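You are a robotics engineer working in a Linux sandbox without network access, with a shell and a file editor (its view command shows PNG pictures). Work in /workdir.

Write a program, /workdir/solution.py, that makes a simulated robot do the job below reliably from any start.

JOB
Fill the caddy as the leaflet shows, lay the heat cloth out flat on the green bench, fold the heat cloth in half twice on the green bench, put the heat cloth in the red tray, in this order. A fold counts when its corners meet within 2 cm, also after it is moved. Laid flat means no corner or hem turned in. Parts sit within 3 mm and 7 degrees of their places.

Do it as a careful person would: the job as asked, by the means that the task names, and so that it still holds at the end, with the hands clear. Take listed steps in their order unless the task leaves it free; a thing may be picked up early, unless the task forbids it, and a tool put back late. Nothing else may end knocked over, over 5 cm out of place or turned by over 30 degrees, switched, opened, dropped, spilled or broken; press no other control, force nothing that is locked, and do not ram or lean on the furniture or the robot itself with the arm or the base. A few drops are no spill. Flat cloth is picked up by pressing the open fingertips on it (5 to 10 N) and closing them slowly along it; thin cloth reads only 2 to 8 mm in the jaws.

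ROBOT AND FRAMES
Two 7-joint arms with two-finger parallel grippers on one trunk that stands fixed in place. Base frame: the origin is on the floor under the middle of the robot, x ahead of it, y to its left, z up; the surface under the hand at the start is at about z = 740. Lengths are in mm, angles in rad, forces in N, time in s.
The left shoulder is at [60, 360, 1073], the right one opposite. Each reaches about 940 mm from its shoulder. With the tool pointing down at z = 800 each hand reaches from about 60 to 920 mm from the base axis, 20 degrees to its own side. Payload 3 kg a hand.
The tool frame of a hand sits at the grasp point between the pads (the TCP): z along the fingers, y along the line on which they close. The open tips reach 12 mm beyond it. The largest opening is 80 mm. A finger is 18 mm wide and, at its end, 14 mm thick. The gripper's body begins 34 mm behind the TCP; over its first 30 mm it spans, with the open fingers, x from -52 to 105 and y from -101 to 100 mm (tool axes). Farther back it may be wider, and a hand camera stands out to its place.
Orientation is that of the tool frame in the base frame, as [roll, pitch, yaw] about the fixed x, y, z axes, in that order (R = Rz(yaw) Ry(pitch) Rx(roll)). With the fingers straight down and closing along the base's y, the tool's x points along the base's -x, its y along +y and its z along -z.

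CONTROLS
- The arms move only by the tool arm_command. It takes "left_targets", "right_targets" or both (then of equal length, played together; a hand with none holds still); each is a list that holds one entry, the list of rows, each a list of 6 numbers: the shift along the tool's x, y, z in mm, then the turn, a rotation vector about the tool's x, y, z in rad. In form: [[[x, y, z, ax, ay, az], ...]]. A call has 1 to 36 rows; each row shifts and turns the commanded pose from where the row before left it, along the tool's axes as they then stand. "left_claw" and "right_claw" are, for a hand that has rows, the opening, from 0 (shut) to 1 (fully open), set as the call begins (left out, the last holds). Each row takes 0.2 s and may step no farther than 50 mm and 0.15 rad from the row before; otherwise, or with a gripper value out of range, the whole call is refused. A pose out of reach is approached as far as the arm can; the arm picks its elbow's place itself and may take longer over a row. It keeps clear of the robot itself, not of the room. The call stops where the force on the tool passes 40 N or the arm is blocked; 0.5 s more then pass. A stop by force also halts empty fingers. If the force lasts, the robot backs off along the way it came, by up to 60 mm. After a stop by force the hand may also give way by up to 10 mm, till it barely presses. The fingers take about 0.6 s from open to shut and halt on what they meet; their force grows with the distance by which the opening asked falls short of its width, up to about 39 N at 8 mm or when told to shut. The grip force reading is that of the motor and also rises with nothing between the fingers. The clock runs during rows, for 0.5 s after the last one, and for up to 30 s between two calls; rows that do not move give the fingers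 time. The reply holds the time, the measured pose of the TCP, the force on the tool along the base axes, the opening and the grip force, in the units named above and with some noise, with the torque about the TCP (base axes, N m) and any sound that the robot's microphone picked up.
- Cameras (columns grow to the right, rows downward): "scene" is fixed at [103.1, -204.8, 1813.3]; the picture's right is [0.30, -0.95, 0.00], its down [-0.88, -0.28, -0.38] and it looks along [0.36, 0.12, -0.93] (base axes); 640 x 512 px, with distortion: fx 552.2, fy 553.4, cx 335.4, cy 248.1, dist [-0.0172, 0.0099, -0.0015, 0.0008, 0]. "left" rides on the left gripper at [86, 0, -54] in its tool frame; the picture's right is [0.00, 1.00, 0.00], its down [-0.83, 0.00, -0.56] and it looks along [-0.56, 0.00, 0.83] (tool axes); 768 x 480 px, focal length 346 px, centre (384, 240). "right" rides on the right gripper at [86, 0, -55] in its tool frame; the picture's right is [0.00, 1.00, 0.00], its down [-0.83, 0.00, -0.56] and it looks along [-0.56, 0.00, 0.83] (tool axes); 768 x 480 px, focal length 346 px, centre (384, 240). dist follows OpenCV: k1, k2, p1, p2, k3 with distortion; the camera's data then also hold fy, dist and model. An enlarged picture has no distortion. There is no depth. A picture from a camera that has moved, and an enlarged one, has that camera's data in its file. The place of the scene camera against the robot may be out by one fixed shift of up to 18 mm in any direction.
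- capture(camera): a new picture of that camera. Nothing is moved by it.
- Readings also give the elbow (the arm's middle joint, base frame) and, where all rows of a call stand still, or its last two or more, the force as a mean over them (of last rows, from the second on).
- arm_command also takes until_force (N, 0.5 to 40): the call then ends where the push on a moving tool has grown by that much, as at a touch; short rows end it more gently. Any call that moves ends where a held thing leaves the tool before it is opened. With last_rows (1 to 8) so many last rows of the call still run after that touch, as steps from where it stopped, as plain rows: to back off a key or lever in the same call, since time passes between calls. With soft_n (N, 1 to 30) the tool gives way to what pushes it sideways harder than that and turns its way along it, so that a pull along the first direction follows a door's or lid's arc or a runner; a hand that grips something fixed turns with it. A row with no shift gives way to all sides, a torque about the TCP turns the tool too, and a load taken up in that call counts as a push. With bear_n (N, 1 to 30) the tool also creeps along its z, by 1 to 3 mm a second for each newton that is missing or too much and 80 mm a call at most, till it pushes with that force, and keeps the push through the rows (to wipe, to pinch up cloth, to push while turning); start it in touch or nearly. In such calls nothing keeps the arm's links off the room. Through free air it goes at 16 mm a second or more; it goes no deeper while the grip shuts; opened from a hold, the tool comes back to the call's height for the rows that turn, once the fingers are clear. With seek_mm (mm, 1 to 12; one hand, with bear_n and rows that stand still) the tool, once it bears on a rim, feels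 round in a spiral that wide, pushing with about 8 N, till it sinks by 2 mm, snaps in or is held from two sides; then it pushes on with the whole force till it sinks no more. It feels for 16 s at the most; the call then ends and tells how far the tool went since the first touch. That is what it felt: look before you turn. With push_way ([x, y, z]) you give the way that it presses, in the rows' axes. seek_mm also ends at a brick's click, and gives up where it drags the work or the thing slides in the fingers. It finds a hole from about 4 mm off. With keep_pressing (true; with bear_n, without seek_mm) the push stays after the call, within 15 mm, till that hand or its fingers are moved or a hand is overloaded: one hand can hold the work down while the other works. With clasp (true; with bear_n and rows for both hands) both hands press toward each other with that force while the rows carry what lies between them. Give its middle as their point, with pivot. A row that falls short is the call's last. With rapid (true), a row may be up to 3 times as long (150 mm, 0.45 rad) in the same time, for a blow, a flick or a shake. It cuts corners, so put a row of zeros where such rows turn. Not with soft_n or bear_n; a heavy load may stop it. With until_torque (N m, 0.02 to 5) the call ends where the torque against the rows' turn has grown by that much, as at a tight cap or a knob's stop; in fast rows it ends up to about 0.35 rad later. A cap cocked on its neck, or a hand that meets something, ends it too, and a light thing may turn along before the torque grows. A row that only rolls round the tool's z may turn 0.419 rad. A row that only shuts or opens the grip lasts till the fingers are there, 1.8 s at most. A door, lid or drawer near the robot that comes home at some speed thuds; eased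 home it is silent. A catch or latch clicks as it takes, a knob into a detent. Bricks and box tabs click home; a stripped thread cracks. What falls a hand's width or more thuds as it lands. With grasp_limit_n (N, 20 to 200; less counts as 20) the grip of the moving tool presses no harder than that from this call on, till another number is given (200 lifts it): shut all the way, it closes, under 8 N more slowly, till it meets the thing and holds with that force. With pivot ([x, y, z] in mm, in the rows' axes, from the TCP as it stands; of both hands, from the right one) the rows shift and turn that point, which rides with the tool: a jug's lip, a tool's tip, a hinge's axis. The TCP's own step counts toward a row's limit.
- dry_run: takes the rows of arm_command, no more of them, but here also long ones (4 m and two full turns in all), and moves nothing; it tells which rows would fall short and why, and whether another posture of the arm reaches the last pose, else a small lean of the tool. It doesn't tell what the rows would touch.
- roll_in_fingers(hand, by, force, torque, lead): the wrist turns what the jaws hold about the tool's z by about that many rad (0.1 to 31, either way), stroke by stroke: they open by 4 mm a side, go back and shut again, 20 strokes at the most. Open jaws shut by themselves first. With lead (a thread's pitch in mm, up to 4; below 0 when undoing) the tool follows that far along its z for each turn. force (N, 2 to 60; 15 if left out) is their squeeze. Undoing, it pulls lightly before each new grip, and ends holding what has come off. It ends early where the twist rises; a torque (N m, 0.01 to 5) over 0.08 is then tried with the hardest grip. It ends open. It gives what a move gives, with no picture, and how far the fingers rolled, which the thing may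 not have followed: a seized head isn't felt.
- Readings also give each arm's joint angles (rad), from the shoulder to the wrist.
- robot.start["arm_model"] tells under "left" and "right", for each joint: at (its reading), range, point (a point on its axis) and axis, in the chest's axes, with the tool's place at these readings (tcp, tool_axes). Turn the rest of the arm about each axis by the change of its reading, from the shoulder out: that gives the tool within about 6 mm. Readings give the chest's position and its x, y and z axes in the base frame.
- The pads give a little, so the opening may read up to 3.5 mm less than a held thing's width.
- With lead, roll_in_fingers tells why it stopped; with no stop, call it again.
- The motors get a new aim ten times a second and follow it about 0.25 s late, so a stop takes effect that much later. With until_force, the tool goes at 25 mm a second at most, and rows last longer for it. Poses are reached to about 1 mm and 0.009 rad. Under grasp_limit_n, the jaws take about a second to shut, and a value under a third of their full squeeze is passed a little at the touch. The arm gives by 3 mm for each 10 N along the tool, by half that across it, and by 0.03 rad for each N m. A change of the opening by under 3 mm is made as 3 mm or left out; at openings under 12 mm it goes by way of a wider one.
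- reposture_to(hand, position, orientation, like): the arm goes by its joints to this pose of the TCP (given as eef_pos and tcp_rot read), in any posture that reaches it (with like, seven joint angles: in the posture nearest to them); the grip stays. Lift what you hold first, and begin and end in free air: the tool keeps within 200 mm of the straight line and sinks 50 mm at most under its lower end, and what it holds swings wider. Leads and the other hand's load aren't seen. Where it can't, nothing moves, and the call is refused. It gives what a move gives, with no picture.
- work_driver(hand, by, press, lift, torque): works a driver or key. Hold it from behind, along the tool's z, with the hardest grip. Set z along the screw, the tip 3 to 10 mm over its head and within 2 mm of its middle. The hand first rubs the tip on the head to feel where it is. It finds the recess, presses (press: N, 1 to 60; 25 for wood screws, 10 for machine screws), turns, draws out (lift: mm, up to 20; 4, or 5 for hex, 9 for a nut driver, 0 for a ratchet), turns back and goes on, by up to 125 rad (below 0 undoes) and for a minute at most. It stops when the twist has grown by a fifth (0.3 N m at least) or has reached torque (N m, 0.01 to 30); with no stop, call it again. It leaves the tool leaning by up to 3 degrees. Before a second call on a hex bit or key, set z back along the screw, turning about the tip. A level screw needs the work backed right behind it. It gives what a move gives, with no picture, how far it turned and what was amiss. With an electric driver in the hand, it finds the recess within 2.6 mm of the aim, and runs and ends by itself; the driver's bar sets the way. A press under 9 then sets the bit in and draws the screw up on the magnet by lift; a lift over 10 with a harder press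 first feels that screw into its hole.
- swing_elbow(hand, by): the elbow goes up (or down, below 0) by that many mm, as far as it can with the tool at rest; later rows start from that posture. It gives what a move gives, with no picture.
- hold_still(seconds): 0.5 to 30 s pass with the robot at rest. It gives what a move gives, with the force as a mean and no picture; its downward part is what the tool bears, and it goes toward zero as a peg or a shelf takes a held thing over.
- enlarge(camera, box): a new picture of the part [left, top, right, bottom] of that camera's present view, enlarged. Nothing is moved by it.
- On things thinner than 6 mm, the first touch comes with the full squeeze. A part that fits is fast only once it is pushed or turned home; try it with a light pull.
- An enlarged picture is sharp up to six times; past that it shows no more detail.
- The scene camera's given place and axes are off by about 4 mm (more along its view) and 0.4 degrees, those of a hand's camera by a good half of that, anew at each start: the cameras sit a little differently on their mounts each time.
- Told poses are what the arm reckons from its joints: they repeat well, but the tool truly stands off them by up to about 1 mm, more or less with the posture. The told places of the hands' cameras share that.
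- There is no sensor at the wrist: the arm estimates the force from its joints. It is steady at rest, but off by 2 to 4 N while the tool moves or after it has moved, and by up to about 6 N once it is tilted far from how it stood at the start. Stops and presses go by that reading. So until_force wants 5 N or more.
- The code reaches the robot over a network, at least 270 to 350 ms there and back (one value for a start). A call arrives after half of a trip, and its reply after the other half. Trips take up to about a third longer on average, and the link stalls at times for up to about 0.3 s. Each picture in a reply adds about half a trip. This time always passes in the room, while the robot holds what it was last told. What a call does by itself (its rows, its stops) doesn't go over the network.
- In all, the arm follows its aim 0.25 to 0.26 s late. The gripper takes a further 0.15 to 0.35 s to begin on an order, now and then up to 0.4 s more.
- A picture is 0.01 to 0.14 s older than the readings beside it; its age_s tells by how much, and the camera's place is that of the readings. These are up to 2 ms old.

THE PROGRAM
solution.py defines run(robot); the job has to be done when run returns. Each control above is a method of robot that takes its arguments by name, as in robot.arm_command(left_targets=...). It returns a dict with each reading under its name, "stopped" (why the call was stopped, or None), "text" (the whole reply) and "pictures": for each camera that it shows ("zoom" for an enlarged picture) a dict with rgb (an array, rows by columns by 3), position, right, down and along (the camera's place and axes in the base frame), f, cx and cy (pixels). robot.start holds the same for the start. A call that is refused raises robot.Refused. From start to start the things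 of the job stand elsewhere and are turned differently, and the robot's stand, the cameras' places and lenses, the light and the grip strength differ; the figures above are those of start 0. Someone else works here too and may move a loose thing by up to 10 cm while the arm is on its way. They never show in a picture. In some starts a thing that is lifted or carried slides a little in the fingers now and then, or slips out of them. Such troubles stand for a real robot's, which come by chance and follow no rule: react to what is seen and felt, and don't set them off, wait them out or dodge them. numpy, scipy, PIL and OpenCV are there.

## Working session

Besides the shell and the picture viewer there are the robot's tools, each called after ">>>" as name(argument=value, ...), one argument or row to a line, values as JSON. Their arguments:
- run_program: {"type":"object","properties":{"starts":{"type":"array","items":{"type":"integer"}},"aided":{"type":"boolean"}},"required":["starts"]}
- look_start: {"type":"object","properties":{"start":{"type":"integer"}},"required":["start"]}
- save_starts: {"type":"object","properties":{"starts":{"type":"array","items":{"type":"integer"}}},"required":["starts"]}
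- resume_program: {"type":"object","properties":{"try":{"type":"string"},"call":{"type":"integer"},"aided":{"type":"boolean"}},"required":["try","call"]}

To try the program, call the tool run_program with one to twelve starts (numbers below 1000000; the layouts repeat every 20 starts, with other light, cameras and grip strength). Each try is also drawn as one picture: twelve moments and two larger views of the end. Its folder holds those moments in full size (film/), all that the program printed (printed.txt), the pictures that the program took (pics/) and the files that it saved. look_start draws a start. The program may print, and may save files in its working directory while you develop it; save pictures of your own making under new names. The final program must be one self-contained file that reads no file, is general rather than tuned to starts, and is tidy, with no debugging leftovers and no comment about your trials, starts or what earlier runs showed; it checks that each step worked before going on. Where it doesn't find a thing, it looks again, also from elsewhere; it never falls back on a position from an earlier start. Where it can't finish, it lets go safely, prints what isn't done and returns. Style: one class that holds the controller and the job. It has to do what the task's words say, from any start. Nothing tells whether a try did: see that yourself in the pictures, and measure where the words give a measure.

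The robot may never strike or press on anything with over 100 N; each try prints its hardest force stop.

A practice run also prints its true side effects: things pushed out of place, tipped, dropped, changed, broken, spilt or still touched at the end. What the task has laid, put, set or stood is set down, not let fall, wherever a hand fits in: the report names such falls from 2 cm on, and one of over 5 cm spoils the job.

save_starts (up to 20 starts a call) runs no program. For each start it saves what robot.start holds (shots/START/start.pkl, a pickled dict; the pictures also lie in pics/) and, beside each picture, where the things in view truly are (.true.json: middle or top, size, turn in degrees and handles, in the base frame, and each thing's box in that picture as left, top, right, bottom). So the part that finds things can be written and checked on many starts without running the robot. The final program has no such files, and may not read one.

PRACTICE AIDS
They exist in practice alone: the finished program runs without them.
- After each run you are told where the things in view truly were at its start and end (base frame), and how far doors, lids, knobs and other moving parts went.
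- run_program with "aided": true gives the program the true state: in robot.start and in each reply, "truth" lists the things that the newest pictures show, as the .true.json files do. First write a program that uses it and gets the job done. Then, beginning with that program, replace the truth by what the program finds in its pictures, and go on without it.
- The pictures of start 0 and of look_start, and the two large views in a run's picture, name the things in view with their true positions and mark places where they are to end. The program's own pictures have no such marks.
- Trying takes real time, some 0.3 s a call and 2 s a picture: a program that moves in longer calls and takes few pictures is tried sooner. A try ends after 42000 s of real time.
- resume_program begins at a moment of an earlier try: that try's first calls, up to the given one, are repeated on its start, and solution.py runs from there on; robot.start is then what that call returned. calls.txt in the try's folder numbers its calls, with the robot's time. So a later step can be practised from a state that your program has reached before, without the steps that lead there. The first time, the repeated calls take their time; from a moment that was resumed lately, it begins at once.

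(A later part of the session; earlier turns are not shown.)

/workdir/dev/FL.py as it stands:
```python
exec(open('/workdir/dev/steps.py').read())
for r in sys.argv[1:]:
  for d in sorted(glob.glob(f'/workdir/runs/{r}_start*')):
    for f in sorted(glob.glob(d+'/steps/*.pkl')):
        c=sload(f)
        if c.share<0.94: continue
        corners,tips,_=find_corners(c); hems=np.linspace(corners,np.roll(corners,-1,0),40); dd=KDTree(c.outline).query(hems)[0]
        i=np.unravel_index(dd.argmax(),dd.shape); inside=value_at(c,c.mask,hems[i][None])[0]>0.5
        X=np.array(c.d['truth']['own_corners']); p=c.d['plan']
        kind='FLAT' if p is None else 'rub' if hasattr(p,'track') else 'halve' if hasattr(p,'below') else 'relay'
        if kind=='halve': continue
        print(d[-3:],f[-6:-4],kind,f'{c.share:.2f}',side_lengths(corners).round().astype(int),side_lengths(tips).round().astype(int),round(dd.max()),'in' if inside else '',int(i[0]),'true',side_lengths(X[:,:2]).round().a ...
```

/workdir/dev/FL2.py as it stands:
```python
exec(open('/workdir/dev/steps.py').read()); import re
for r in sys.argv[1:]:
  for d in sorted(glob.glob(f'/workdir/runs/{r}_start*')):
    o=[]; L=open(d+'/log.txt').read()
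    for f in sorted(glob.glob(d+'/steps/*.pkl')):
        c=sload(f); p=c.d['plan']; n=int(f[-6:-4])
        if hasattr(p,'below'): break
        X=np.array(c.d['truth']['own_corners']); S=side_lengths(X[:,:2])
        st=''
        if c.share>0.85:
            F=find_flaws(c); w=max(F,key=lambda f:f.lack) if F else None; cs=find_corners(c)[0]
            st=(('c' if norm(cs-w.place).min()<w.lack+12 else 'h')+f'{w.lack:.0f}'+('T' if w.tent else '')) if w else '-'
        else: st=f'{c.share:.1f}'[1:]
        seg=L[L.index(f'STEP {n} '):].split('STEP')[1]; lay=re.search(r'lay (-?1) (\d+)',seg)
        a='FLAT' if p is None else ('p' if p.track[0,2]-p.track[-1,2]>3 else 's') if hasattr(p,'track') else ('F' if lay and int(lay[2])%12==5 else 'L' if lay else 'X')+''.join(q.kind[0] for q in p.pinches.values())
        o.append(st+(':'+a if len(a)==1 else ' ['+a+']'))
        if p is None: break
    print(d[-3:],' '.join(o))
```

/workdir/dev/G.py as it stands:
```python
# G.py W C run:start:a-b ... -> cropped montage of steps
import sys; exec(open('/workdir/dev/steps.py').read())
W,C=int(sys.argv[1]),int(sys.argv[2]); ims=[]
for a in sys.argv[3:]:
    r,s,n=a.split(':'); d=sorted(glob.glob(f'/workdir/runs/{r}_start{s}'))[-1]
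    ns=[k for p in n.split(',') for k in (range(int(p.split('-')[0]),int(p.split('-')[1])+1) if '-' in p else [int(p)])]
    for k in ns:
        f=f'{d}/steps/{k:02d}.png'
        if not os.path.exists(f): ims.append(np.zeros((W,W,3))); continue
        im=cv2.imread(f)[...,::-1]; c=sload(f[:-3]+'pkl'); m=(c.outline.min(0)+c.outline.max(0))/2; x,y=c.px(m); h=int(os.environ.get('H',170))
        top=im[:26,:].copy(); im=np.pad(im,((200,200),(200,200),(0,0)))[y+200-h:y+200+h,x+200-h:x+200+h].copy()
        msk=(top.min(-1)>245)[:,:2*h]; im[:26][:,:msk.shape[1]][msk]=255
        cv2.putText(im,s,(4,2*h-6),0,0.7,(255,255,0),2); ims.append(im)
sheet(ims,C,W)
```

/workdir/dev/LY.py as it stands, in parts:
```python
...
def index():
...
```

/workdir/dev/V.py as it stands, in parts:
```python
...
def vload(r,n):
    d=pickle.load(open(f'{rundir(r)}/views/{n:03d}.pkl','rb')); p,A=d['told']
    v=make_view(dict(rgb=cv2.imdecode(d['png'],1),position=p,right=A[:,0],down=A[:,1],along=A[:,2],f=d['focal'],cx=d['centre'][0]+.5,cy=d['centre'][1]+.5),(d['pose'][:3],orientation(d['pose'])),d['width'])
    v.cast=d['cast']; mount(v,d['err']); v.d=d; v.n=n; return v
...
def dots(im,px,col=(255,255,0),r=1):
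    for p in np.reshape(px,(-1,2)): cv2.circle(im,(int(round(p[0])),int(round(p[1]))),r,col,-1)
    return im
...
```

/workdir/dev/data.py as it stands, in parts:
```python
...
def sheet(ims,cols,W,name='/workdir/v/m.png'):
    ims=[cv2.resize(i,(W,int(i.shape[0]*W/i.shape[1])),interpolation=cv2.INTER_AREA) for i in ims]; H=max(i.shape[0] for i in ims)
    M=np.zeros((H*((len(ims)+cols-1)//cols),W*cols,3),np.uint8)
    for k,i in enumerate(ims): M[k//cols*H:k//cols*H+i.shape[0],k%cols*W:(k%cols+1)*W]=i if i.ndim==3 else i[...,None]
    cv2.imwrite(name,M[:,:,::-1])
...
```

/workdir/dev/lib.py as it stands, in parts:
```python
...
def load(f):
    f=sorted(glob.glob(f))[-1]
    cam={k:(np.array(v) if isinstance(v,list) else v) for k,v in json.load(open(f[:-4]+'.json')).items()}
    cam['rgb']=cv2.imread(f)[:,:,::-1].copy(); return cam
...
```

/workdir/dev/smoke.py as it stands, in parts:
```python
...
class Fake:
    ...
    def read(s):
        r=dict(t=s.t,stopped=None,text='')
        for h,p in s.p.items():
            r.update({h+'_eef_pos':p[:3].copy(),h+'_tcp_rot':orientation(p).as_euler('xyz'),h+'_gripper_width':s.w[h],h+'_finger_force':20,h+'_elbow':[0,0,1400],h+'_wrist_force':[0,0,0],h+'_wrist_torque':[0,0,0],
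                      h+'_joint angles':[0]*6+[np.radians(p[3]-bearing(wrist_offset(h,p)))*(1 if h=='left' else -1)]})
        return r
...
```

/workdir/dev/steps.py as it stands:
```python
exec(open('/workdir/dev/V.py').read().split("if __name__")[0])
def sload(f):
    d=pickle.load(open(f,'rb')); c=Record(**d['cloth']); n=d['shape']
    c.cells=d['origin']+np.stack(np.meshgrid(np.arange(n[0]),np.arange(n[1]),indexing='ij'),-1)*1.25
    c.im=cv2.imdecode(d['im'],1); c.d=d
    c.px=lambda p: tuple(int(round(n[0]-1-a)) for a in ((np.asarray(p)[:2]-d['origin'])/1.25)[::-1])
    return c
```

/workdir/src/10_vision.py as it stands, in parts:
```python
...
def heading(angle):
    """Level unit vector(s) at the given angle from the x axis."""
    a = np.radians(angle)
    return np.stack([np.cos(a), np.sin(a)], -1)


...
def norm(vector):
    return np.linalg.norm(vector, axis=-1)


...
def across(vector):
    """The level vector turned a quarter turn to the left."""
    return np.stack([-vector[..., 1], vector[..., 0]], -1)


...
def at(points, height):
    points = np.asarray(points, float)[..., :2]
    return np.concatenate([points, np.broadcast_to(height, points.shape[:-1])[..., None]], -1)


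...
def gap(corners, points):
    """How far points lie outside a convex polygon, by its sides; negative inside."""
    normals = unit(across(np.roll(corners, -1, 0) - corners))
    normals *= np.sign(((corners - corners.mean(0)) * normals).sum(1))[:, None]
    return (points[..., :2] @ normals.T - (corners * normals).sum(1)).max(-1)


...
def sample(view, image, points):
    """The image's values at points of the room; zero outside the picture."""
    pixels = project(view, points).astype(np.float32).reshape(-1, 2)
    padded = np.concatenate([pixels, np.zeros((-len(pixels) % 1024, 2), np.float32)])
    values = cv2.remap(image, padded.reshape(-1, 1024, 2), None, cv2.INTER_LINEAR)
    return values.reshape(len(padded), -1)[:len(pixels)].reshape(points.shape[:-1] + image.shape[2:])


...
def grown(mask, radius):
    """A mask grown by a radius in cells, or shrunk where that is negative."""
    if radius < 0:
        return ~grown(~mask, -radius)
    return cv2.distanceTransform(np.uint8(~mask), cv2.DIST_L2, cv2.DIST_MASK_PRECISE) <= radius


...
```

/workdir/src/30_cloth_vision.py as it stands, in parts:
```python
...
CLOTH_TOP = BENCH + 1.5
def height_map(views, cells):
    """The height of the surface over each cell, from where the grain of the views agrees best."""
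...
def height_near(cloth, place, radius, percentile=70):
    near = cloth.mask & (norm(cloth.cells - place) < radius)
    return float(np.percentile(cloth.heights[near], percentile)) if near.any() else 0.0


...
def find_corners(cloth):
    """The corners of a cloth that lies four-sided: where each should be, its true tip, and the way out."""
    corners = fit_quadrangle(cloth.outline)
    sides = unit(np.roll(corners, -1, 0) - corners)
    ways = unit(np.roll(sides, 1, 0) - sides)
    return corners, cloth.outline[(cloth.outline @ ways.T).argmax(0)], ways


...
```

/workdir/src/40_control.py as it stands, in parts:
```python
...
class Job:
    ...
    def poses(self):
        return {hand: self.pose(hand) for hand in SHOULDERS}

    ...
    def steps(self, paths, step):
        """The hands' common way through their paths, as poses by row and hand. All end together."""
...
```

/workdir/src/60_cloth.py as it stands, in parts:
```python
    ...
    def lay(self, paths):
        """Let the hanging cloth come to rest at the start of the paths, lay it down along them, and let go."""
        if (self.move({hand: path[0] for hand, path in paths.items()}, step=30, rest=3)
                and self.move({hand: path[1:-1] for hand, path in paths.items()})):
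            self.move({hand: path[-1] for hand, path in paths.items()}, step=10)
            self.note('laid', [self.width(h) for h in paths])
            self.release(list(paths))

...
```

```bash
cd /workdir; cat > dev/PR.py <<'E'
exec(open('/workdir/dev/steps.py').read()); import re
rows=[]
for r in sys.argv[1:]:
  for d in sorted(glob.glob(f'/workdir/runs/{r}_start*')):
    L=open(d+'/log.txt').read(); F=sorted(glob.glob(d+'/steps/*.pkl')); used=set()
    for f,g in zip(F,F[1:]):
        p=pickle.load(open(f,'rb'))['plan']; n=int(f[-6:-4])
        if hasattr(p,'below'): break
        if p is None or hasattr(p,'track') or len(p.pinches)<2: continue
        seg=L[L.index(f'STEP {n} '):].split('STEP')[1]; lay=re.search(r'lay (-?1) (\d+)',seg)
        if not lay: continue
        if int(lay[2])%12==5: break
        c,e=sload(f),sload(g); X=np.array(c.d['truth']['own_corners']); Y=np.array(e.d['truth']['own_corners'])
        taut=re.search(r'taut ([\d.]+)',seg)[1]
        for h,q in p.pinches.items():
            k=norm(X[:,:2]-q.place).argmin(); off=q.place-X[k,:2]
            if norm(off)>35: continue
            u=heading(q.along); again=k in used; used.add(k)
            if e.share<0.93: continue
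            cs,tips,ways=find_corners(e); j=norm(cs-Y[k,:2]).argmin()
            sq=c.d['known']['square']; ah=heading(sq[2])*int(lay[1]); o=cs[j]-Y[k,:2]
            rows.append((k,h[0],d[-12:].replace('_start',':'),n,'again' if again else '-', 'side',round(abs(off@u)),'depth',round(abs(off@across(u))),'pitch',int(p.poses[h][4]),'way',lay[1],'taut',taut,'-> lack',round(o@ah),round(abs(o@across(ah))),'z',int(Y[k,2]-741),'h',round(height_near(e,tips[j]-ways[j]*8,20))))
for r in sorted(rows): print(*r)
E
python dev/PR.py 133 140 144 152
```

```text
0 l 133:240 2 - side 15 depth 15 pitch 0 way -1 taut 305.36 -> lack 1 2 z 0 h 7
0 l 133:242 2 - side 15 depth 15 pitch 0 way -1 taut 306.7 -> lack 7 1 z 0 h 9
0 l 133:244 2 - side 13 depth 16 pitch 0 way -1 taut 308.01 -> lack 2 4 z 0 h 9
0 l 133:247 5 - side 13 depth 14 pitch 0 way -1 taut 308.72 -> lack 4 7 z 6 h 13
0 l 133:252 2 - side 15 depth 16 pitch 0 way 1 taut 307.5 -> lack -2 2 z 1 h 17
0 l 133:257 2 - side 15 depth 14 pitch 0 way -1 taut 306.5 -> lack 5 5 z 3 h 9
0 l 133:259 2 - side 17 depth 15 pitch 0 way -1 taut 307.9 -> lack 1 1 z 0 h 7
0 l 140:250 2 - side 16 depth 16 pitch 0 way -1 taut 306.5 -> lack 0 1 z 1 h 5
0 l 140:260 2 - side 15 depth 13 pitch 0 way -1 taut 306.89 -> lack 6 1 z 0 h 10
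0 l 140:263 2 - side 17 depth 14 pitch 0 way -1 taut 306.6 -> lack 7 1 z 0 h 5
0 l 140:280 2 - side 15 depth 15 pitch 0 way -1 taut 307.91 -> lack 3 0 z 0 h 9
0 l 140:283 2 - side 15 depth 14 pitch 16 way -1 taut 307.8 -> lack 8 1 z 0 h 3
0 l 144:240 2 - side 14 depth 14 pitch 0 way -1 taut 306.54 -> lack 4 4 z 0 h 9
0 l 144:247 7 - side 14 depth 14 pitch 0 way -1 taut 307.97 -> lack 6 2 z 0 h 10
0 l 144:250 4 - side 15 depth 13 pitch 0 way 1 taut 306.7 -> lack 2 3 z 5 h 14
0 l 144:260 2 - side 16 depth 11 pitch 0 way -1 taut 305.9 -> lack -1 4 z 0 h 8
0 l 144:270 2 - side 16 depth 13 pitch 0 way -1 taut 307.0 -> lack 7 0 z 0 h 8
0 l 144:275 2 - side 17 depth 17 pitch 0 way -1 taut 307.3 -> lack 4 0 z 0 h 7
0 l 152:300 2 - side 16 depth 13 pitch 0 way -1 taut 308.54 -> lack 5 0 z 0 h 7
0 l 152:301 2 - side 16 depth 16 pitch 0 way -1 taut 308.2 -> lack 5 1 z 0 h 9
0 l 152:302 3 - side 14 depth 16 pitch 0 way -1 taut 309.1 -> lack 7 1 z 0 h 10
0 l 152:303 2 - side 14 depth 15 pitch 8 way -1 taut 307.3 -> lack 4 2 z 12 h 11
0 l 152:305 2 - side 15 depth 16 pitch 0 way -1 taut 307.84 -> lack 2 1 z 0 h 12
0 l 152:306 8 - side 15 depth 15 pitch 16 way -1 taut 307.6 -> lack 6 1 z 0 h 9
0 l 152:307 2 - side 14 depth 2 pitch 0 way -1 taut 307.3 -> lack 21 0 z 0 h 19
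0 l 152:308 2 - side 15 depth 17 pitch 0 way -1 taut 308.2 -> lack 2 3 z 0 h 7
0 l 152:309 7 - side 15 depth 16 pitch 0 way -1 taut 307.9 -> lack 4 2 z 0 h 8
0 l 152:310 2 - side 15 depth 15 pitch 0 way -1 taut 307.1 -> lack 12 6 z 2 h 14
0 l 152:313 6 - side 14 depth 13 pitch 0 way -1 taut 308.43 -> lack 10 1 z 0 h 17
1 l 140:254 3 again side 22 depth 12 pitch 0 way -1 taut 287.5 -> lack -4 50 z 0 h 15
1 r 133:240 2 - side 14 depth 13 pitch 0 way -1 taut 305.36 -> lack -2 5 z 0 h 7
1 r 133:242 2 - side 13 depth 14 pitch 0 way -1 taut 306.7 -> lack 14 10 z 1 h 15
1 r 133:243 2 - side 14 depth 13 pitch 0 way 1 taut 307.5 -> lack 13 9 z 0 h 10
1 r 133:244 2 - side 15 depth 15 pitch 0 way -1 taut 308.01 -> lack 16 11 z 0 h 15
1 r 133:247 5 - side 15 depth 13 pitch 0 way -1 taut 308.72 -> lack 6 3 z 1 h 12
1 r 133:257 2 - side 15 depth 12 pitch 0 way -1 taut 306.5 -> lack -2 5 z 6 h 7
1 r 133:259 2 - side 14 depth 17 pitch 0 way -1 taut 307.9 -> lack 12 8 z 0 h 15
1 r 140:250 2 - side 13 depth 16 pitch 0 way -1 taut 306.5 -> lack 12 10 z 1 h 14
1 r 140:260 2 - side 14 depth 12 pitch 0 way -1 taut 306.89 -> lack 5 8 z 0 h 11
1 r 140:263 2 - side 12 depth 12 pitch 0 way -1 taut 306.6 -> lack 20 11 z 0 h 17
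1 r 140:280 2 - side 14 depth 14 pitch 0 way -1 taut 307.91 -> lack 13 11 z 0 h 14
1 r 140:283 2 - side 16 depth 14 pitch 0 way -1 taut 307.8 -> lack 4 3 z 2 h 9
1 r 144:240 2 - side 14 depth 13 pitch 0 way -1 taut 306.54 -> lack -3 5 z 5 h 8
1 r 144:243 2 - side 13 depth 12 pitch 0 way 1 taut 305.9 -> lack 13 12 z 0 h 9
1 r 144:247 7 - side 13 depth 13 pitch 0 way -1 taut 307.97 -> lack 21 7 z 0 h 17
1 r 144:250 4 - side 17 depth 11 pitch 16 way 1 taut 306.7 -> lack 23 10 z 0 h 14
1 r 144:260 2 - side 14 depth 12 pitch 0 way -1 taut 305.9 -> lack 3 9 z 0 h 9
1 r 144:263 3 - side 14 depth 5 pitch 0 way 1 taut 268.7 -> lack -3 16 z 6 h 11
1 r 144:270 2 - side 13 depth 13 pitch 0 way -1 taut 307.0 -> lack 14 9 z 0 h 14
1 r 144:275 2 - side 13 depth 16 pitch 0 way -1 taut 307.3 -> lack 14 8 z 0 h 14
1 r 152:300 2 - side 13 depth 11 pitch 0 way -1 taut 308.54 -> lack 0 5 z 0 h 4
1 r 152:301 2 - side 14 depth 13 pitch 0 way -1 taut 308.2 -> lack 17 5 z 0 h 15
1 r 152:302 3 - side 16 depth 16 pitch 0 way -1 taut 309.1 -> lack 9 2 z 0 h 9
1 r 152:303 2 - side 13 depth 16 pitch 0 way -1 taut 307.3 -> lack 15 9 z 0 h 15
1 r 152:305 2 - side 11 depth 13 pitch 0 way -1 taut 307.84 -> lack -4 4 z 5 h 10
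1 r 152:306 8 - side 15 depth 12 pitch 0 way -1 taut 307.6 -> lack 16 7 z 0 h 17
1 r 152:307 2 - side 13 depth 0 pitch 0 way -1 taut 307.3 -> lack 26 14 z 1 h 17
1 r 152:308 2 - side 15 depth 16 pitch 0 way -1 taut 308.2 -> lack 16 4 z 0 h 14
1 r 152:309 7 - side 14 depth 16 pitch 0 way -1 taut 307.9 -> lack 14 5 z 0 h 15
1 r 152:310 2 - side 13 depth 14 pitch 0 way -1 taut 307.1 -> lack 9 9 z 2 h 15
1 r 152:313 6 - side 16 depth 11 pitch 0 way -1 taut 308.43 -> lack 14 5 z 0 h 17
2 l 133:243 2 again side 13 depth 8 pitch 24 way 1 taut 307.5 -> lack 1 2 z 6 h 9
2 l 144:243 2 again side 16 depth 6 pitch 24 way 1 taut 305.9 -> lack -1 3 z 1 h 10
2 l 144:263 3 again side 18 depth 8 pitch 24 way 1 taut 268.7 -> lack -1 3 z 0 h 7
2 r 133:240 1 - side 13 depth 11 pitch 0 way 1 taut 218.36 -> lack 3 6 z 1 h 4
2 r 133:242 1 - side 15 depth 14 pitch 0 way 1 taut 190.81 -> lack 10 1 z 0 h 7
2 r 133:244 1 - side 17 depth 17 pitch 0 way 1 taut 245.0 -> lack 4 4 z 9 h 10
2 r 133:247 1 - side 13 depth 17 pitch 0 way 1 taut 259.33 -> lack 14 1 z 0 h 12
2 r 133:258 1 - side 15 depth 16 pitch 0 way 1 taut 278.35 -> lack -6 10 z 13 h 12
2 r 140:254 3 again side 16 depth 9 pitch 0 way -1 taut 287.5 -> lack -11 3 z 0 h 6
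2 r 140:256 1 - side 14 depth 14 pitch 0 way 1 taut 281.52 -> lack 0 1 z 3 h 8
2 r 140:260 1 - side 10 depth 10 pitch 0 way 1 taut 236.7 -> lack -2 1 z 3 h 3
2 r 140:267 1 - side 17 depth 15 pitch 0 way 1 taut 247.91 -> lack 4 4 z 7 h 10
2 r 140:273 1 - side 15 depth 15 pitch -8 way 1 taut 290.93 -> lack 10 5 z 0 h 15
2 r 140:275 1 - side 16 depth 13 pitch 0 way 1 taut 282.52 -> lack 1 2 z 3 h 9
2 r 140:280 1 - side 14 depth 11 pitch 0 way 1 taut 217.05 -> lack 5 8 z 3 h 6
2 r 140:295 1 - side 15 depth 13 pitch 0 way 1 taut 284.96 -> lack 0 2 z 3 h 6
2 r 144:240 1 - side 13 depth 11 pitch 0 way 1 taut 199.34 -> lack 4 5 z 9 h 9
2 r 144:247 1 - side 13 depth 17 pitch 0 way 1 taut 249.52 -> lack 23 3 z 0 h 11
2 r 144:253 1 - side 12 depth 14 pitch -8 way 1 taut 286.08 -> lack -4 17 z 1 h 17
2 r 144:255 1 - side 15 depth 14 pitch 0 way 1 taut 279.94 -> lack 7 3 z 8 h 9
2 r 144:273 1 - side 16 depth 15 pitch -8 way 1 taut 285.37 -> lack 7 6 z 3 h 12
2 r 144:275 1 - side 17 depth 14 pitch 0 way 1 taut 282.78 -> lack 3 2 z 3 h 8
2 r 152:300 1 - side 11 depth 10 pitch 0 way 1 taut 239.28 -> lack -2 2 z 3 h 5
2 r 152:301 1 - side 12 depth 7 pitch 0 way 1 taut 228.0 -> lack 0 1 z 0 h 3
2 r 152:305 1 - side 17 depth 17 pitch 0 way 1 taut 195.68 -> lack 26 16 z 4 h 12
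2 r 152:306 1 - side 15 depth 15 pitch 0 way 1 taut 234.5 -> lack 3 4 z 2 h 5
2 r 152:307 1 - side 14 depth 17 pitch 0 way 1 taut 271.97 -> lack 13 7 z 0 h 15
2 r 152:308 1 - side 17 depth 17 pitch 0 way 1 taut 242.5 -> lack 3 2 z 2 h 11
2 r 152:309 1 - side 17 depth 15 pitch 0 way 1 taut 263.9 -> lack 11 2 z 0 h 14
2 r 152:313 1 - side 12 depth 17 pitch -8 way 1 taut 306.54 -> lack -1 3 z 0 h 14
3 l 133:240 1 - side 26 depth 12 pitch 0 way 1 taut 218.36 -> lack 63 83 z 0 h 15
3 l 133:244 1 - side 15 depth 14 pitch -8 way 1 taut 245.0 -> lack 43 62 z 0 h 12
3 l 133:247 1 - side 29 depth 8 pitch 0 way 1 taut 259.33 -> lack 8 6 z 10 h 9
3 l 133:258 1 - side 13 depth 13 pitch 0 way 1 taut 278.35 -> lack -3 9 z 4 h 5
3 l 140:256 1 - side 17 depth 15 pitch 0 way 1 taut 281.52 -> lack -2 2 z 0 h 3
3 l 140:260 1 - side 13 depth 10 pitch 0 way 1 taut 236.7 -> lack 45 50 z 0 h 6
3 l 140:267 1 - side 31 depth 13 pitch 0 way 1 taut 247.91 -> lack 5 10 z 12 h 7
3 l 140:273 1 - side 15 depth 14 pitch 0 way 1 taut 290.93 -> lack 16 6 z 0 h 14
3 l 140:275 1 - side 17 depth 14 pitch 0 way 1 taut 282.52 -> lack 10 5 z 0 h 17
3 l 140:280 1 - side 23 depth 13 pitch 0 way 1 taut 217.05 -> lack 43 76 z 0 h 13
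3 l 140:295 1 - side 16 depth 15 pitch 0 way 1 taut 284.96 -> lack 7 3 z 2 h 17
3 l 144:247 1 - side 29 depth 9 pitch 0 way 1 taut 249.52 -> lack -1 15 z 1 h 17
3 l 144:253 1 - side 14 depth 17 pitch 0 way 1 taut 286.08 -> lack 9 8 z 6 h 23
3 l 144:255 1 - side 15 depth 16 pitch 0 way 1 taut 279.94 -> lack 9 5 z 0 h 12
3 l 144:267 9 - side 11 depth 16 pitch 0 way 1 taut 239.98 -> lack -45 41 z 0 h 17
3 l 144:273 1 - side 15 depth 14 pitch 0 way 1 taut 285.37 -> lack 13 6 z 3 h 13
3 l 144:275 1 - side 16 depth 13 pitch 0 way 1 taut 282.78 -> lack -5 12 z 8 h 10
3 l 152:300 1 - side 15 depth 12 pitch 0 way 1 taut 239.28 -> lack 48 51 z 1 h 11
3 l 152:307 1 - side 29 depth 9 pitch 0 way 1 taut 271.97 -> lack 10 4 z 9 h 9
3 l 152:308 1 - side 15 depth 15 pitch -8 way 1 taut 242.5 -> lack 2 34 z 0 h 8
3 l 152:309 1 - side 1 depth 11 pitch 0 way 1 taut 263.9 -> lack 2 1 z 0 h 6
3 l 152:313 1 - side 12 depth 17 pitch 0 way 1 taut 306.54 -> lack -8 16 z 17 h 17
3 r 133:252 2 - side 14 depth 16 pitch 0 way 1 taut 307.5 -> lack -2 5 z 2 h 14
```

```bash
cd /workdir
cat dev/CALL.sh; grep -E "STEP [123] |laid" runs/152_start308/log.txt | cut -c1-120 | head; awk '$0 ~ /./' runs/152_start308/calls.txt | sed -n 225,262p | cut -c1-110; H=200 python dev/G.py 390 4 152:302:15,18 152:309:9 152:305:2,3,13,14,17
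```

```text
#!/bin/bash
# call number right after the first fold-2 pinch
for d in /workdir/runs/$1_start*; do python - $d <<'P'
import sys,re
L=open(sys.argv[1]+'/log.txt').read()
if 'quarter to' in L:
    seg=re.split(r'\] (?:soft|stack)',L[L.index('quarter to'):])[0]; t=float(re.findall(r'\[(\d+)\] pinch',seg)[-1])
    C=[l.split() for l in open(sys.argv[1]+'/calls.txt')]
    print(sys.argv[1].split('/')[-1],min((c for c in C if c[-1]=='arm_command'),key=lambda c:abs(float(c[1])-t-0.15))[0],end='; ')
P
done
[465] STEP 1 [[534.0, 115.0, 741.0], [492.0, -28.0, 741.0], [585.0, -119.0, 741.0], [669.0, 106.0, 741.0]] {'right': (([
[502] laid [2.8, 2.5]
[538] STEP 2 [[397.0, 180.0, 741.0], [404.0, -152.0, 741.0], [723.0, -156.0, 743.0], [716.0, 124.0, 741.0]] {'left': (([
[568] laid [2.4, 2.4]
[604] STEP 3 [[378.0, 154.0, 741.0], [397.0, -175.0, 741.0], [706.0, -181.0, 741.0], [705.0, 146.0, 741.0]] {'right': ((
[725] laid [2.3, 2.4]
[890] laid [2.2, 1.9]
[1419] laid [2.4, 2.4]
[1832] laid [2.2, 1.9]
[1900] laid [2.5, 1.9]
225 495.7 s arm_command
226 499.7 s arm_command
227 501.7 s arm_command
228 503.3 s arm_command
229 504.7 s arm_command
230 506.9 s arm_command
231 511.2 s arm_command
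232 518.7 s arm_command
233 519.0 s enlarge
234 521.8 s arm_command
235 522.0 s enlarge
236 524.5 s arm_command
237 524.8 s enlarge
238 532.8 s arm_command
239 533.4 s dry_run
240 537.6 s arm_command
241 540.0 s arm_command
242 542.5 s arm_command
243 543.9 s arm_command
244 545.5 s arm_command
245 547.1 s arm_command
246 549.4 s arm_command
247 552.0 s arm_command
248 555.7 s arm_command
249 557.9 s arm_command
250 558.3 s dry_run
251 561.1 s arm_command
252 562.9 s arm_command
253 566.3 s arm_command
254 567.5 s arm_command
255 569.1 s arm_command
256 570.5 s arm_command
257 572.5 s arm_command
258 576.3 s arm_command
259 583.8 s arm_command
260 584.1 s enlarge
261 586.9 s arm_command
262 587.1 s enlarge
```

View /workdir/v/m.png

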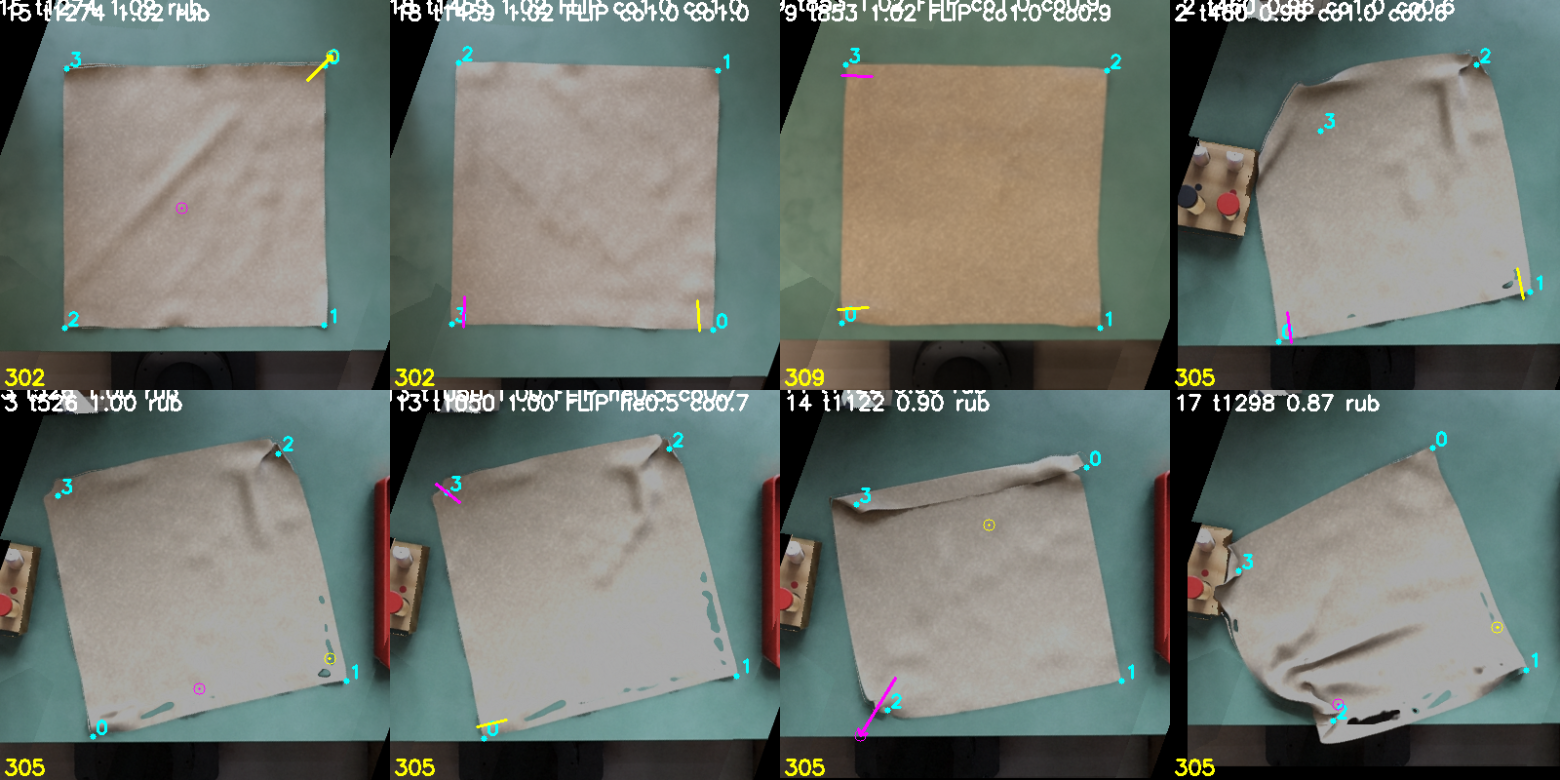

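```bash
cd /workdir; python - <<'E'
exec(open('/workdir/dev/steps.py').read())
ims=[]
for s,n in ((302,15),(302,18),(309,9),(305,13)):
    c=sload(f'runs/152_start{s}/steps/{n:02d}.pkl'); im=c.im.copy()
    dots(im,[c.px(p) for p in c.outline],(255,255,0),0); cs=find_corners(c)[0]; dots(im,[c.px(p) for p in cs],(255,0,0),2); ims.append(im)
    V=[vload(f'152_start{s}',k) for k in range(c.d['view']-2,c.d['view']+1)]
    h,a=height_map(V,c.cells); ims.append(np.clip(a*255,0,255)[::-1,::-1]); print(s,np.percentile(a[c.mask],[1,5,20,50]))
sheet(ims[::2]+ims[1::2],4,400)
E
```

```text
302 [0.31 0.4  0.52 0.62]
302 [0.33 0.42 0.51 0.61]
309 [0.41 0.49 0.6  0.7 ]
305 [0.03 0.06 0.14 0.47]
```

View /workdir/v/m.png

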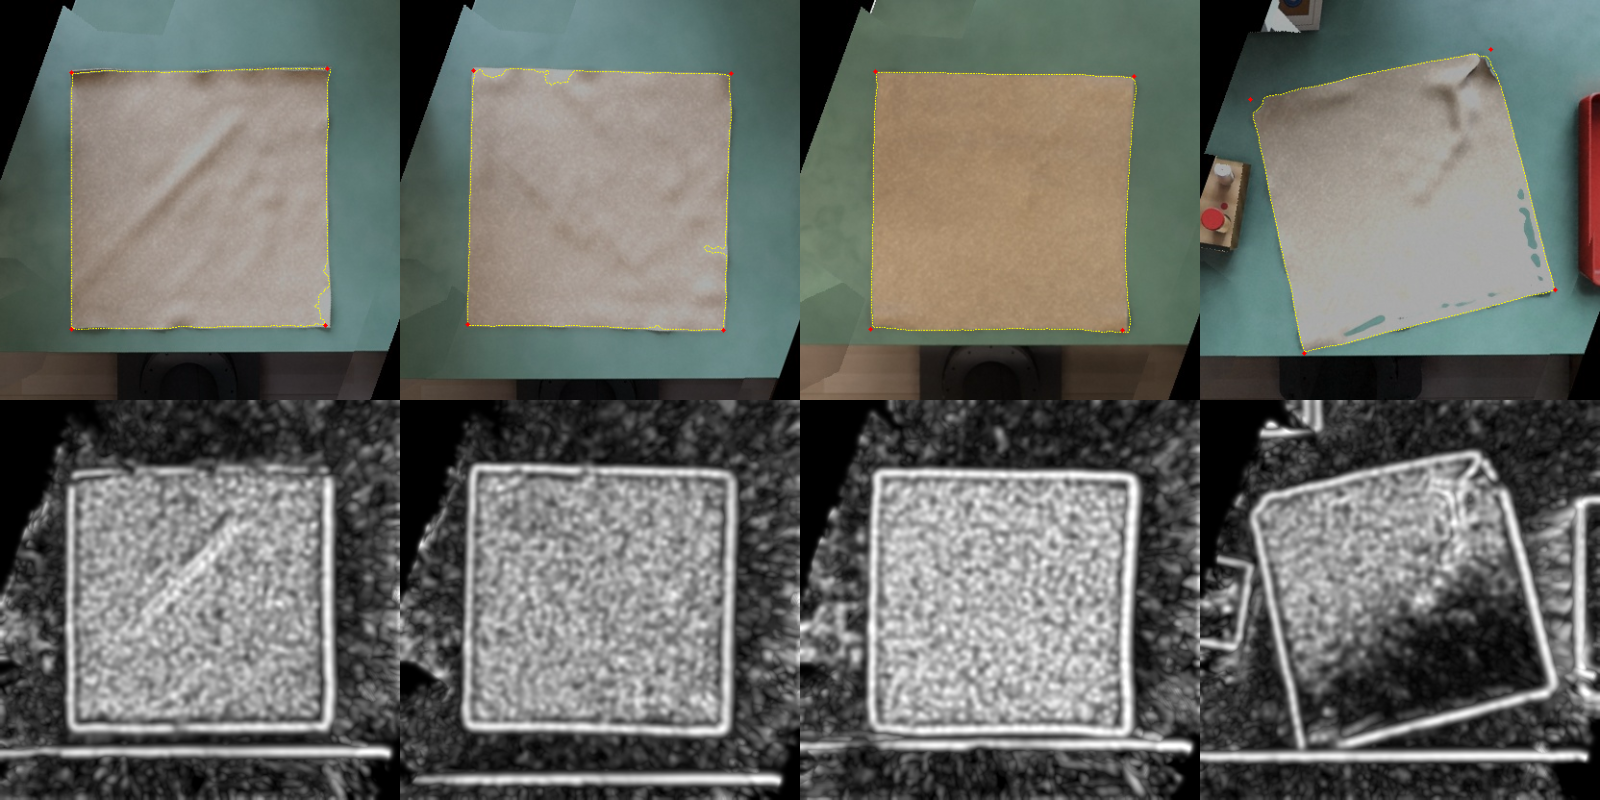

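```bash
cd /workdir; python - <<'E'
exec(open('/workdir/dev/steps.py').read())
for s,n in ((302,15),(302,18)):
    c=sload(f'runs/152_start{s}/steps/{n:02d}.pkl')
    V=[vload(f'152_start{s}',k) for k in range(c.d['view']-2,c.d['view']+1)]
    bad=(gap(find_corners(c)[0],c.cells)<-3)&~c.mask
    for v in V:
        P=at(c.cells[bad],CLOTH_TOP); print(v.cast,np.median(sample(v,v.rgb,P),0),np.percentile(sample(v,v.tints,P)-v.cast,[10,50,90],0).ravel())
print()
for d in sorted(glob.glob('runs/1[345][0234]_start*')):
    for f in sorted(glob.glob(d+'/steps/*.pkl')):
        c=sload(f)
        if c.share>0.95: break
    else: continue
    try: V=[vload(d[5:],k) for k in range(c.d['view']-2,c.d['view']+1)]
    except Exception: continue
    k=c.d['known']; inn=at(c.cells[grown(c.mask,-4)],CLOTH_TOP); out=at(c.cells[grown(c.mask,30)&~grown(c.mask,5)&(gap(k['bench'],c.cells)<-10)&(norm(c.cells-k['caddy'][:2])>140)],CLOTH_TOP)
    A,B=(np.concatenate([(sample(v,v.tints,P)-v.cast)[(sample(v,v.free,P)>0.99)&(sample(v,v.rgb,P)[:,1]<250)] for v in V]) for P in (inn,out))
    print(d[-12:],V[0].cast,'cloth rg',np.percentile(A[:,0],[0.5,99.5]),'bg',np.percentile(A[:,1],[0.5,99.5]),'bench rg',np.percentile(B[:,0],[50,97]),'bg',np.percentile(B[:,1],[50,97]))
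E
```

```text
[-0.14 -0.2   4.65] [218.88 219.62 214.25] [0.12 0.17 0.75 0.14 0.18 0.76 0.15 0.18 0.78]
[-0.14 -0.2   4.65] [214.44 215.38 210.58] [0.12 0.17 0.74 0.13 0.18 0.75 0.14 0.18 0.76]
[-0.14 -0.2   4.65] [221.04 222.75 217.81] [0.12 0.17 0.76 0.13 0.18 0.78 0.14 0.19 0.79]
[-0.14 -0.2   4.65] [222.34 224.01 218.33] [0.12 0.17 0.77 0.13 0.17 0.78 0.14 0.2  0.79]
[-0.14 -0.2   4.65] [220.3  221.04 214.9 ] [0.12 0.17 0.76 0.13 0.17 0.77 0.15 0.2  0.78]
[-0.14 -0.2   4.65] [219.25 218.71 212.43] [0.13 0.17 0.75 0.14 0.18 0.76 0.15 0.19 0.78]

132_start221 [-0.16 -0.26  4.61] cloth rg [0.29 0.39] bg [-0.08  0.08] bench rg [-0.03  0.03] bg [0.04 0.08]
132_start222 [-0.17 -0.2   4.67] cloth rg [0.25 0.38] bg [-0.05  0.15] bench rg [-0.06  0.03] bg [0.09 0.14]
132_start223 [-0.13 -0.16  4.97] cloth rg [0.32 0.37] bg [-0.08 -0.01] bench rg [-0.02  0.02] bg [0.02 0.04]
132_start224 [-0.16 -0.24  4.58] cloth rg [0.33 0.39] bg [-0.04  0.02] bench rg [-0.03  0.03] bg [0.04 0.09]
132_start226 [-0.15 -0.22  4.81] cloth rg [0.19 0.33] bg [0.04 0.2 ] bench rg [-0.11 -0.04] bg [0.16 0.22]
132_start227 [-0.19 -0.2   4.91] cloth rg [0.28 0.36] bg [-0.05  0.08] bench rg [-0.06 -0.  ] bg [0.06 0.14]
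132_start230 [-0.18 -0.11  4.6 ] cloth rg [0.24 0.37] bg [-0.05  0.09] bench rg [-0.07 -0.03] bg [0.07 0.15]
132_start231 [-0.15 -0.2   4.87] cloth rg [0.26 0.36] bg [-0.08  0.08] bench rg [-0.07 -0.03] bg [0.07 0.12]
132_start232 [-0.11 -0.21  4.86] cloth rg [0.2  0.36] bg [-0.08  0.18] bench rg [-0.06  1.45] bg [0.12 0.21]
132_start233 [-0.11 -0.21  5.03] cloth rg [0.28 0.35] bg [-0.06  0.05] bench rg [-0.05 -0.  ] bg [0.06 0.1 ]
132_start234 [-0.27 -0.06  4.85] cloth rg [0.36 0.41] bg [-0.07 -0.03] bench rg [0.01 0.05] bg [0.01 0.04]
132_start235 [-0.2  -0.13  4.87] cloth rg [0.35 0.39] bg [-0.06 -0.02] bench rg [0.   0.04] bg [0.01 0.04]
133_start240 [-0.17 -0.24  4.85] cloth rg [0.32 0.39] bg [-0.07  0.03] bench rg [-0.02  0.03] bg [0.05 0.09]
133_start242 [-0.2  -0.19  4.67] cloth rg [0.34 0.4 ] bg [-0.08  0.01] bench rg [-0.01  0.03] bg [0.02 0.04]
133_start243 [-0.12 -0.19  4.84] cloth rg [0.27 0.33] bg [-0.04  0.06] bench rg [-0.04  0.01] bg [0.06 0.11]
133_start244 [-0.25 -0.1   4.64] cloth rg [0.35 0.4 ] bg [-0.08 -0.  ] bench rg [-0.02  0.03] bg [0.02 0.05]
133_start247 [-0.18 -0.21  4.82] cloth rg [0.27 0.37] bg [-0.03  0.1 ] bench rg [-0.04 -0.01] bg [0.09 0.16]
133_start252 [-0.18 -0.17  5.1 ] cloth rg [0.31 0.35] bg [-0.07  0.  ] bench rg [-0.01  1.48] bg [0.02 0.05]
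133_start257 [-0.12 -0.19  4.83] cloth rg [0.33 0.37] bg [-0.05 -0.01] bench rg [-0.02  0.02] bg [0.02 0.06]
133_start258 [-0.27 -0.12  4.66] cloth rg [0.36 0.41] bg [-0.06 -0.01] bench rg [-0.02  0.04] bg [0.02 0.05]
133_start259 [-0.17 -0.18  4.82] cloth rg [0.28 0.39] bg [-0.07  0.09] bench rg [-0.04  0.03] bg [0.06 0.09]
140_start250 [-0.19 -0.17  4.64] cloth rg [0.3  0.36] bg [-0.04  0.04] bench rg [-0.06  0.  ] bg [0.05 0.1 ]
140_start254 [-0.2  -0.16  4.73] cloth rg [0.22 0.33] bg [0.03 0.12] bench rg [-0.06 -0.02] bg [0.12 0.14]
140_start256 [-0.21 -0.14  4.9 ] cloth rg [0.25 0.33] bg [-0.02  0.1 ] bench rg [-0.06 -0.02] bg [0.11 0.14]
140_start260 [-0.21 -0.23  4.65] cloth rg [0.3  0.41] bg [-0.04  0.11] bench rg [-0.04  0.02] bg [0.11 0.16]
140_start263 [-0.21 -0.19  5.02] cloth rg [0.27 0.36] bg [-0.06  0.08] bench rg [-0.05  0.01] bg [0.04 0.11]
140_start267 [-0.15 -0.22  5.01] cloth rg [0.25 0.32] bg [-0.03  0.07] bench rg [-0.05 -0.01] bg [0.08 0.12]
140_start273 [-0.19 -0.2   4.89] cloth rg [0.29 0.37] bg [-0.06  0.09] bench rg [-0.04  0.01] bg [0.09 0.14]
140_start275 [-0.24 -0.1   4.81] cloth rg [0.33 0.39] bg [-0.07  0.01] bench rg [-0.03  0.02] bg [0.03 0.06]
140_start280 [-0.18 -0.19  4.9 ] cloth rg [0.28 0.38] bg [-0.05  0.07] bench rg [-0.03  0.02] bg [0.06 0.11]
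140_start283 [-0.18 -0.16  4.91] cloth rg [0.28 0.36] bg [-0.04  0.07] bench rg [-0.05 -0.01] bg [0.07 0.12]
140_start295 [-0.17 -0.14  4.87] cloth rg [0.33 0.38] bg [-0.07  0.01] bench rg [-0.03  0.02] bg [0.02 0.05]
144_start240 [-0.17 -0.24  4.84] cloth rg [0.32 0.39] bg [-0.05  0.06] bench rg [-0.02  0.03] bg [0.05 0.09]
144_start243 [-0.12 -0.2   4.89] cloth rg [0.27 0.33] bg [-0.03  0.07] bench rg [-0.04  0.02] bg [0.06 0.11]
144_start247 [-0.18 -0.21  4.82] cloth rg [0.27 0.38] bg [-0.05  0.11] bench rg [-0.04 -0.01] bg [0.09 0.16]
144_start250 [-0.19 -0.17  4.64] cloth rg [0.28 0.38] bg [-0.06  0.07] bench rg [-0.06  0.01] bg [0.04 0.1 ]
144_start253 [-0.2  -0.21  4.91] cloth rg [0.32 0.38] bg [-0.07  0.02] bench rg [-0.02  0.02] bg [0.04 0.07]
144_start255 [-0.14 -0.24  4.79] cloth rg [0.28 0.37] bg [-0.11  0.07] bench rg [-0.05  0.  ] bg [0.07 0.13]
144_start260 [-0.21 -0.23  4.65] cloth rg [0.3  0.41] bg [-0.03  0.11] bench rg [-0.05  0.02] bg [0.1  0.17]
144_start263 [-0.21 -0.19  4.95] cloth rg [0.28 0.37] bg [-0.07  0.07] bench rg [-0.05  0.01] bg [0.04 0.1 ]
144_start267 [-0.15 -0.22  5.01] cloth rg [0.25 0.32] bg [-0.04  0.09] bench rg [-0.05 -0.01] bg [0.07 0.12]
144_start270 [-0.21 -0.17  4.77] cloth rg [0.3  0.39] bg [-0.06  0.06] bench rg [-0.03  0.03] bg [0.04 0.08]
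144_start273 [-0.19 -0.2   4.88] cloth rg [0.29 0.37] bg [-0.05  0.09] bench rg [-0.04  0.  ] bg [0.09 0.14]
144_start275 [-0.24 -0.1   4.8 ] cloth rg [0.33 0.39] bg [-0.07  0.01] bench rg [-0.02  0.03] bg [0.03 0.05]
152_start300 [-0.19 -0.13  4.85] cloth rg [0.31 0.38] bg [-0.06  0.02] bench rg [-0.02  0.02] bg [0.05 0.08]
152_start301 [-0.2  -0.16  4.79] cloth rg [0.32 0.39] bg [-0.09  0.02] bench rg [-0.02  0.03] bg [0.04 0.06]
152_start302 [-0.14 -0.2   4.65] cloth rg [0.13 0.26] bg [0.08 0.18] bench rg [-0.12  0.12] bg [0.17 0.22]
152_start303 [-0.11 -0.2   4.69] cloth rg [0.27 0.33] bg [-0.03  0.09] bench rg [-0.05 -0.01] bg [0.05 0.11]
152_start305 [-0.27 -0.06  4.69] cloth rg [0.28 0.41] bg [-0.13  0.04] bench rg [-0.03  0.02] bg [0.04 0.08]
152_start306 [-0.17 -0.23  4.77] cloth rg [0.34 0.39] bg [-0.07  0.02] bench rg [-0.02  0.03] bg [0.03 0.06]
152_start307 [-0.12 -0.25  4.8 ] cloth rg [0.26 0.37] bg [-0.05  0.12] bench rg [-0.06 -0.01] bg [0.11 0.15]
152_start308 [-0.15 -0.21  4.72] cloth rg [0.19 0.32] bg [0.06 0.2 ] bench rg [-0.11 -0.06] bg [0.16 0.23]
152_start309 [-0.16 -0.22  4.91] cloth rg [0.31 0.36] bg [-0.06  0.02] bench rg [-0.04  0.02] bg [0.05 0.08]
152_start310 [-0.19 -0.21  4.78] cloth rg [0.31 0.35] bg [-0.05  0.02] bench rg [-0.04  0.01] bg [0.03 0.08]
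152_start313 [-0.15 -0.23  5.  ] cloth rg [0.24 0.38] bg [-0.07  0.09] bench rg [-0.05  0.02] bg [0.08 0.14]
```

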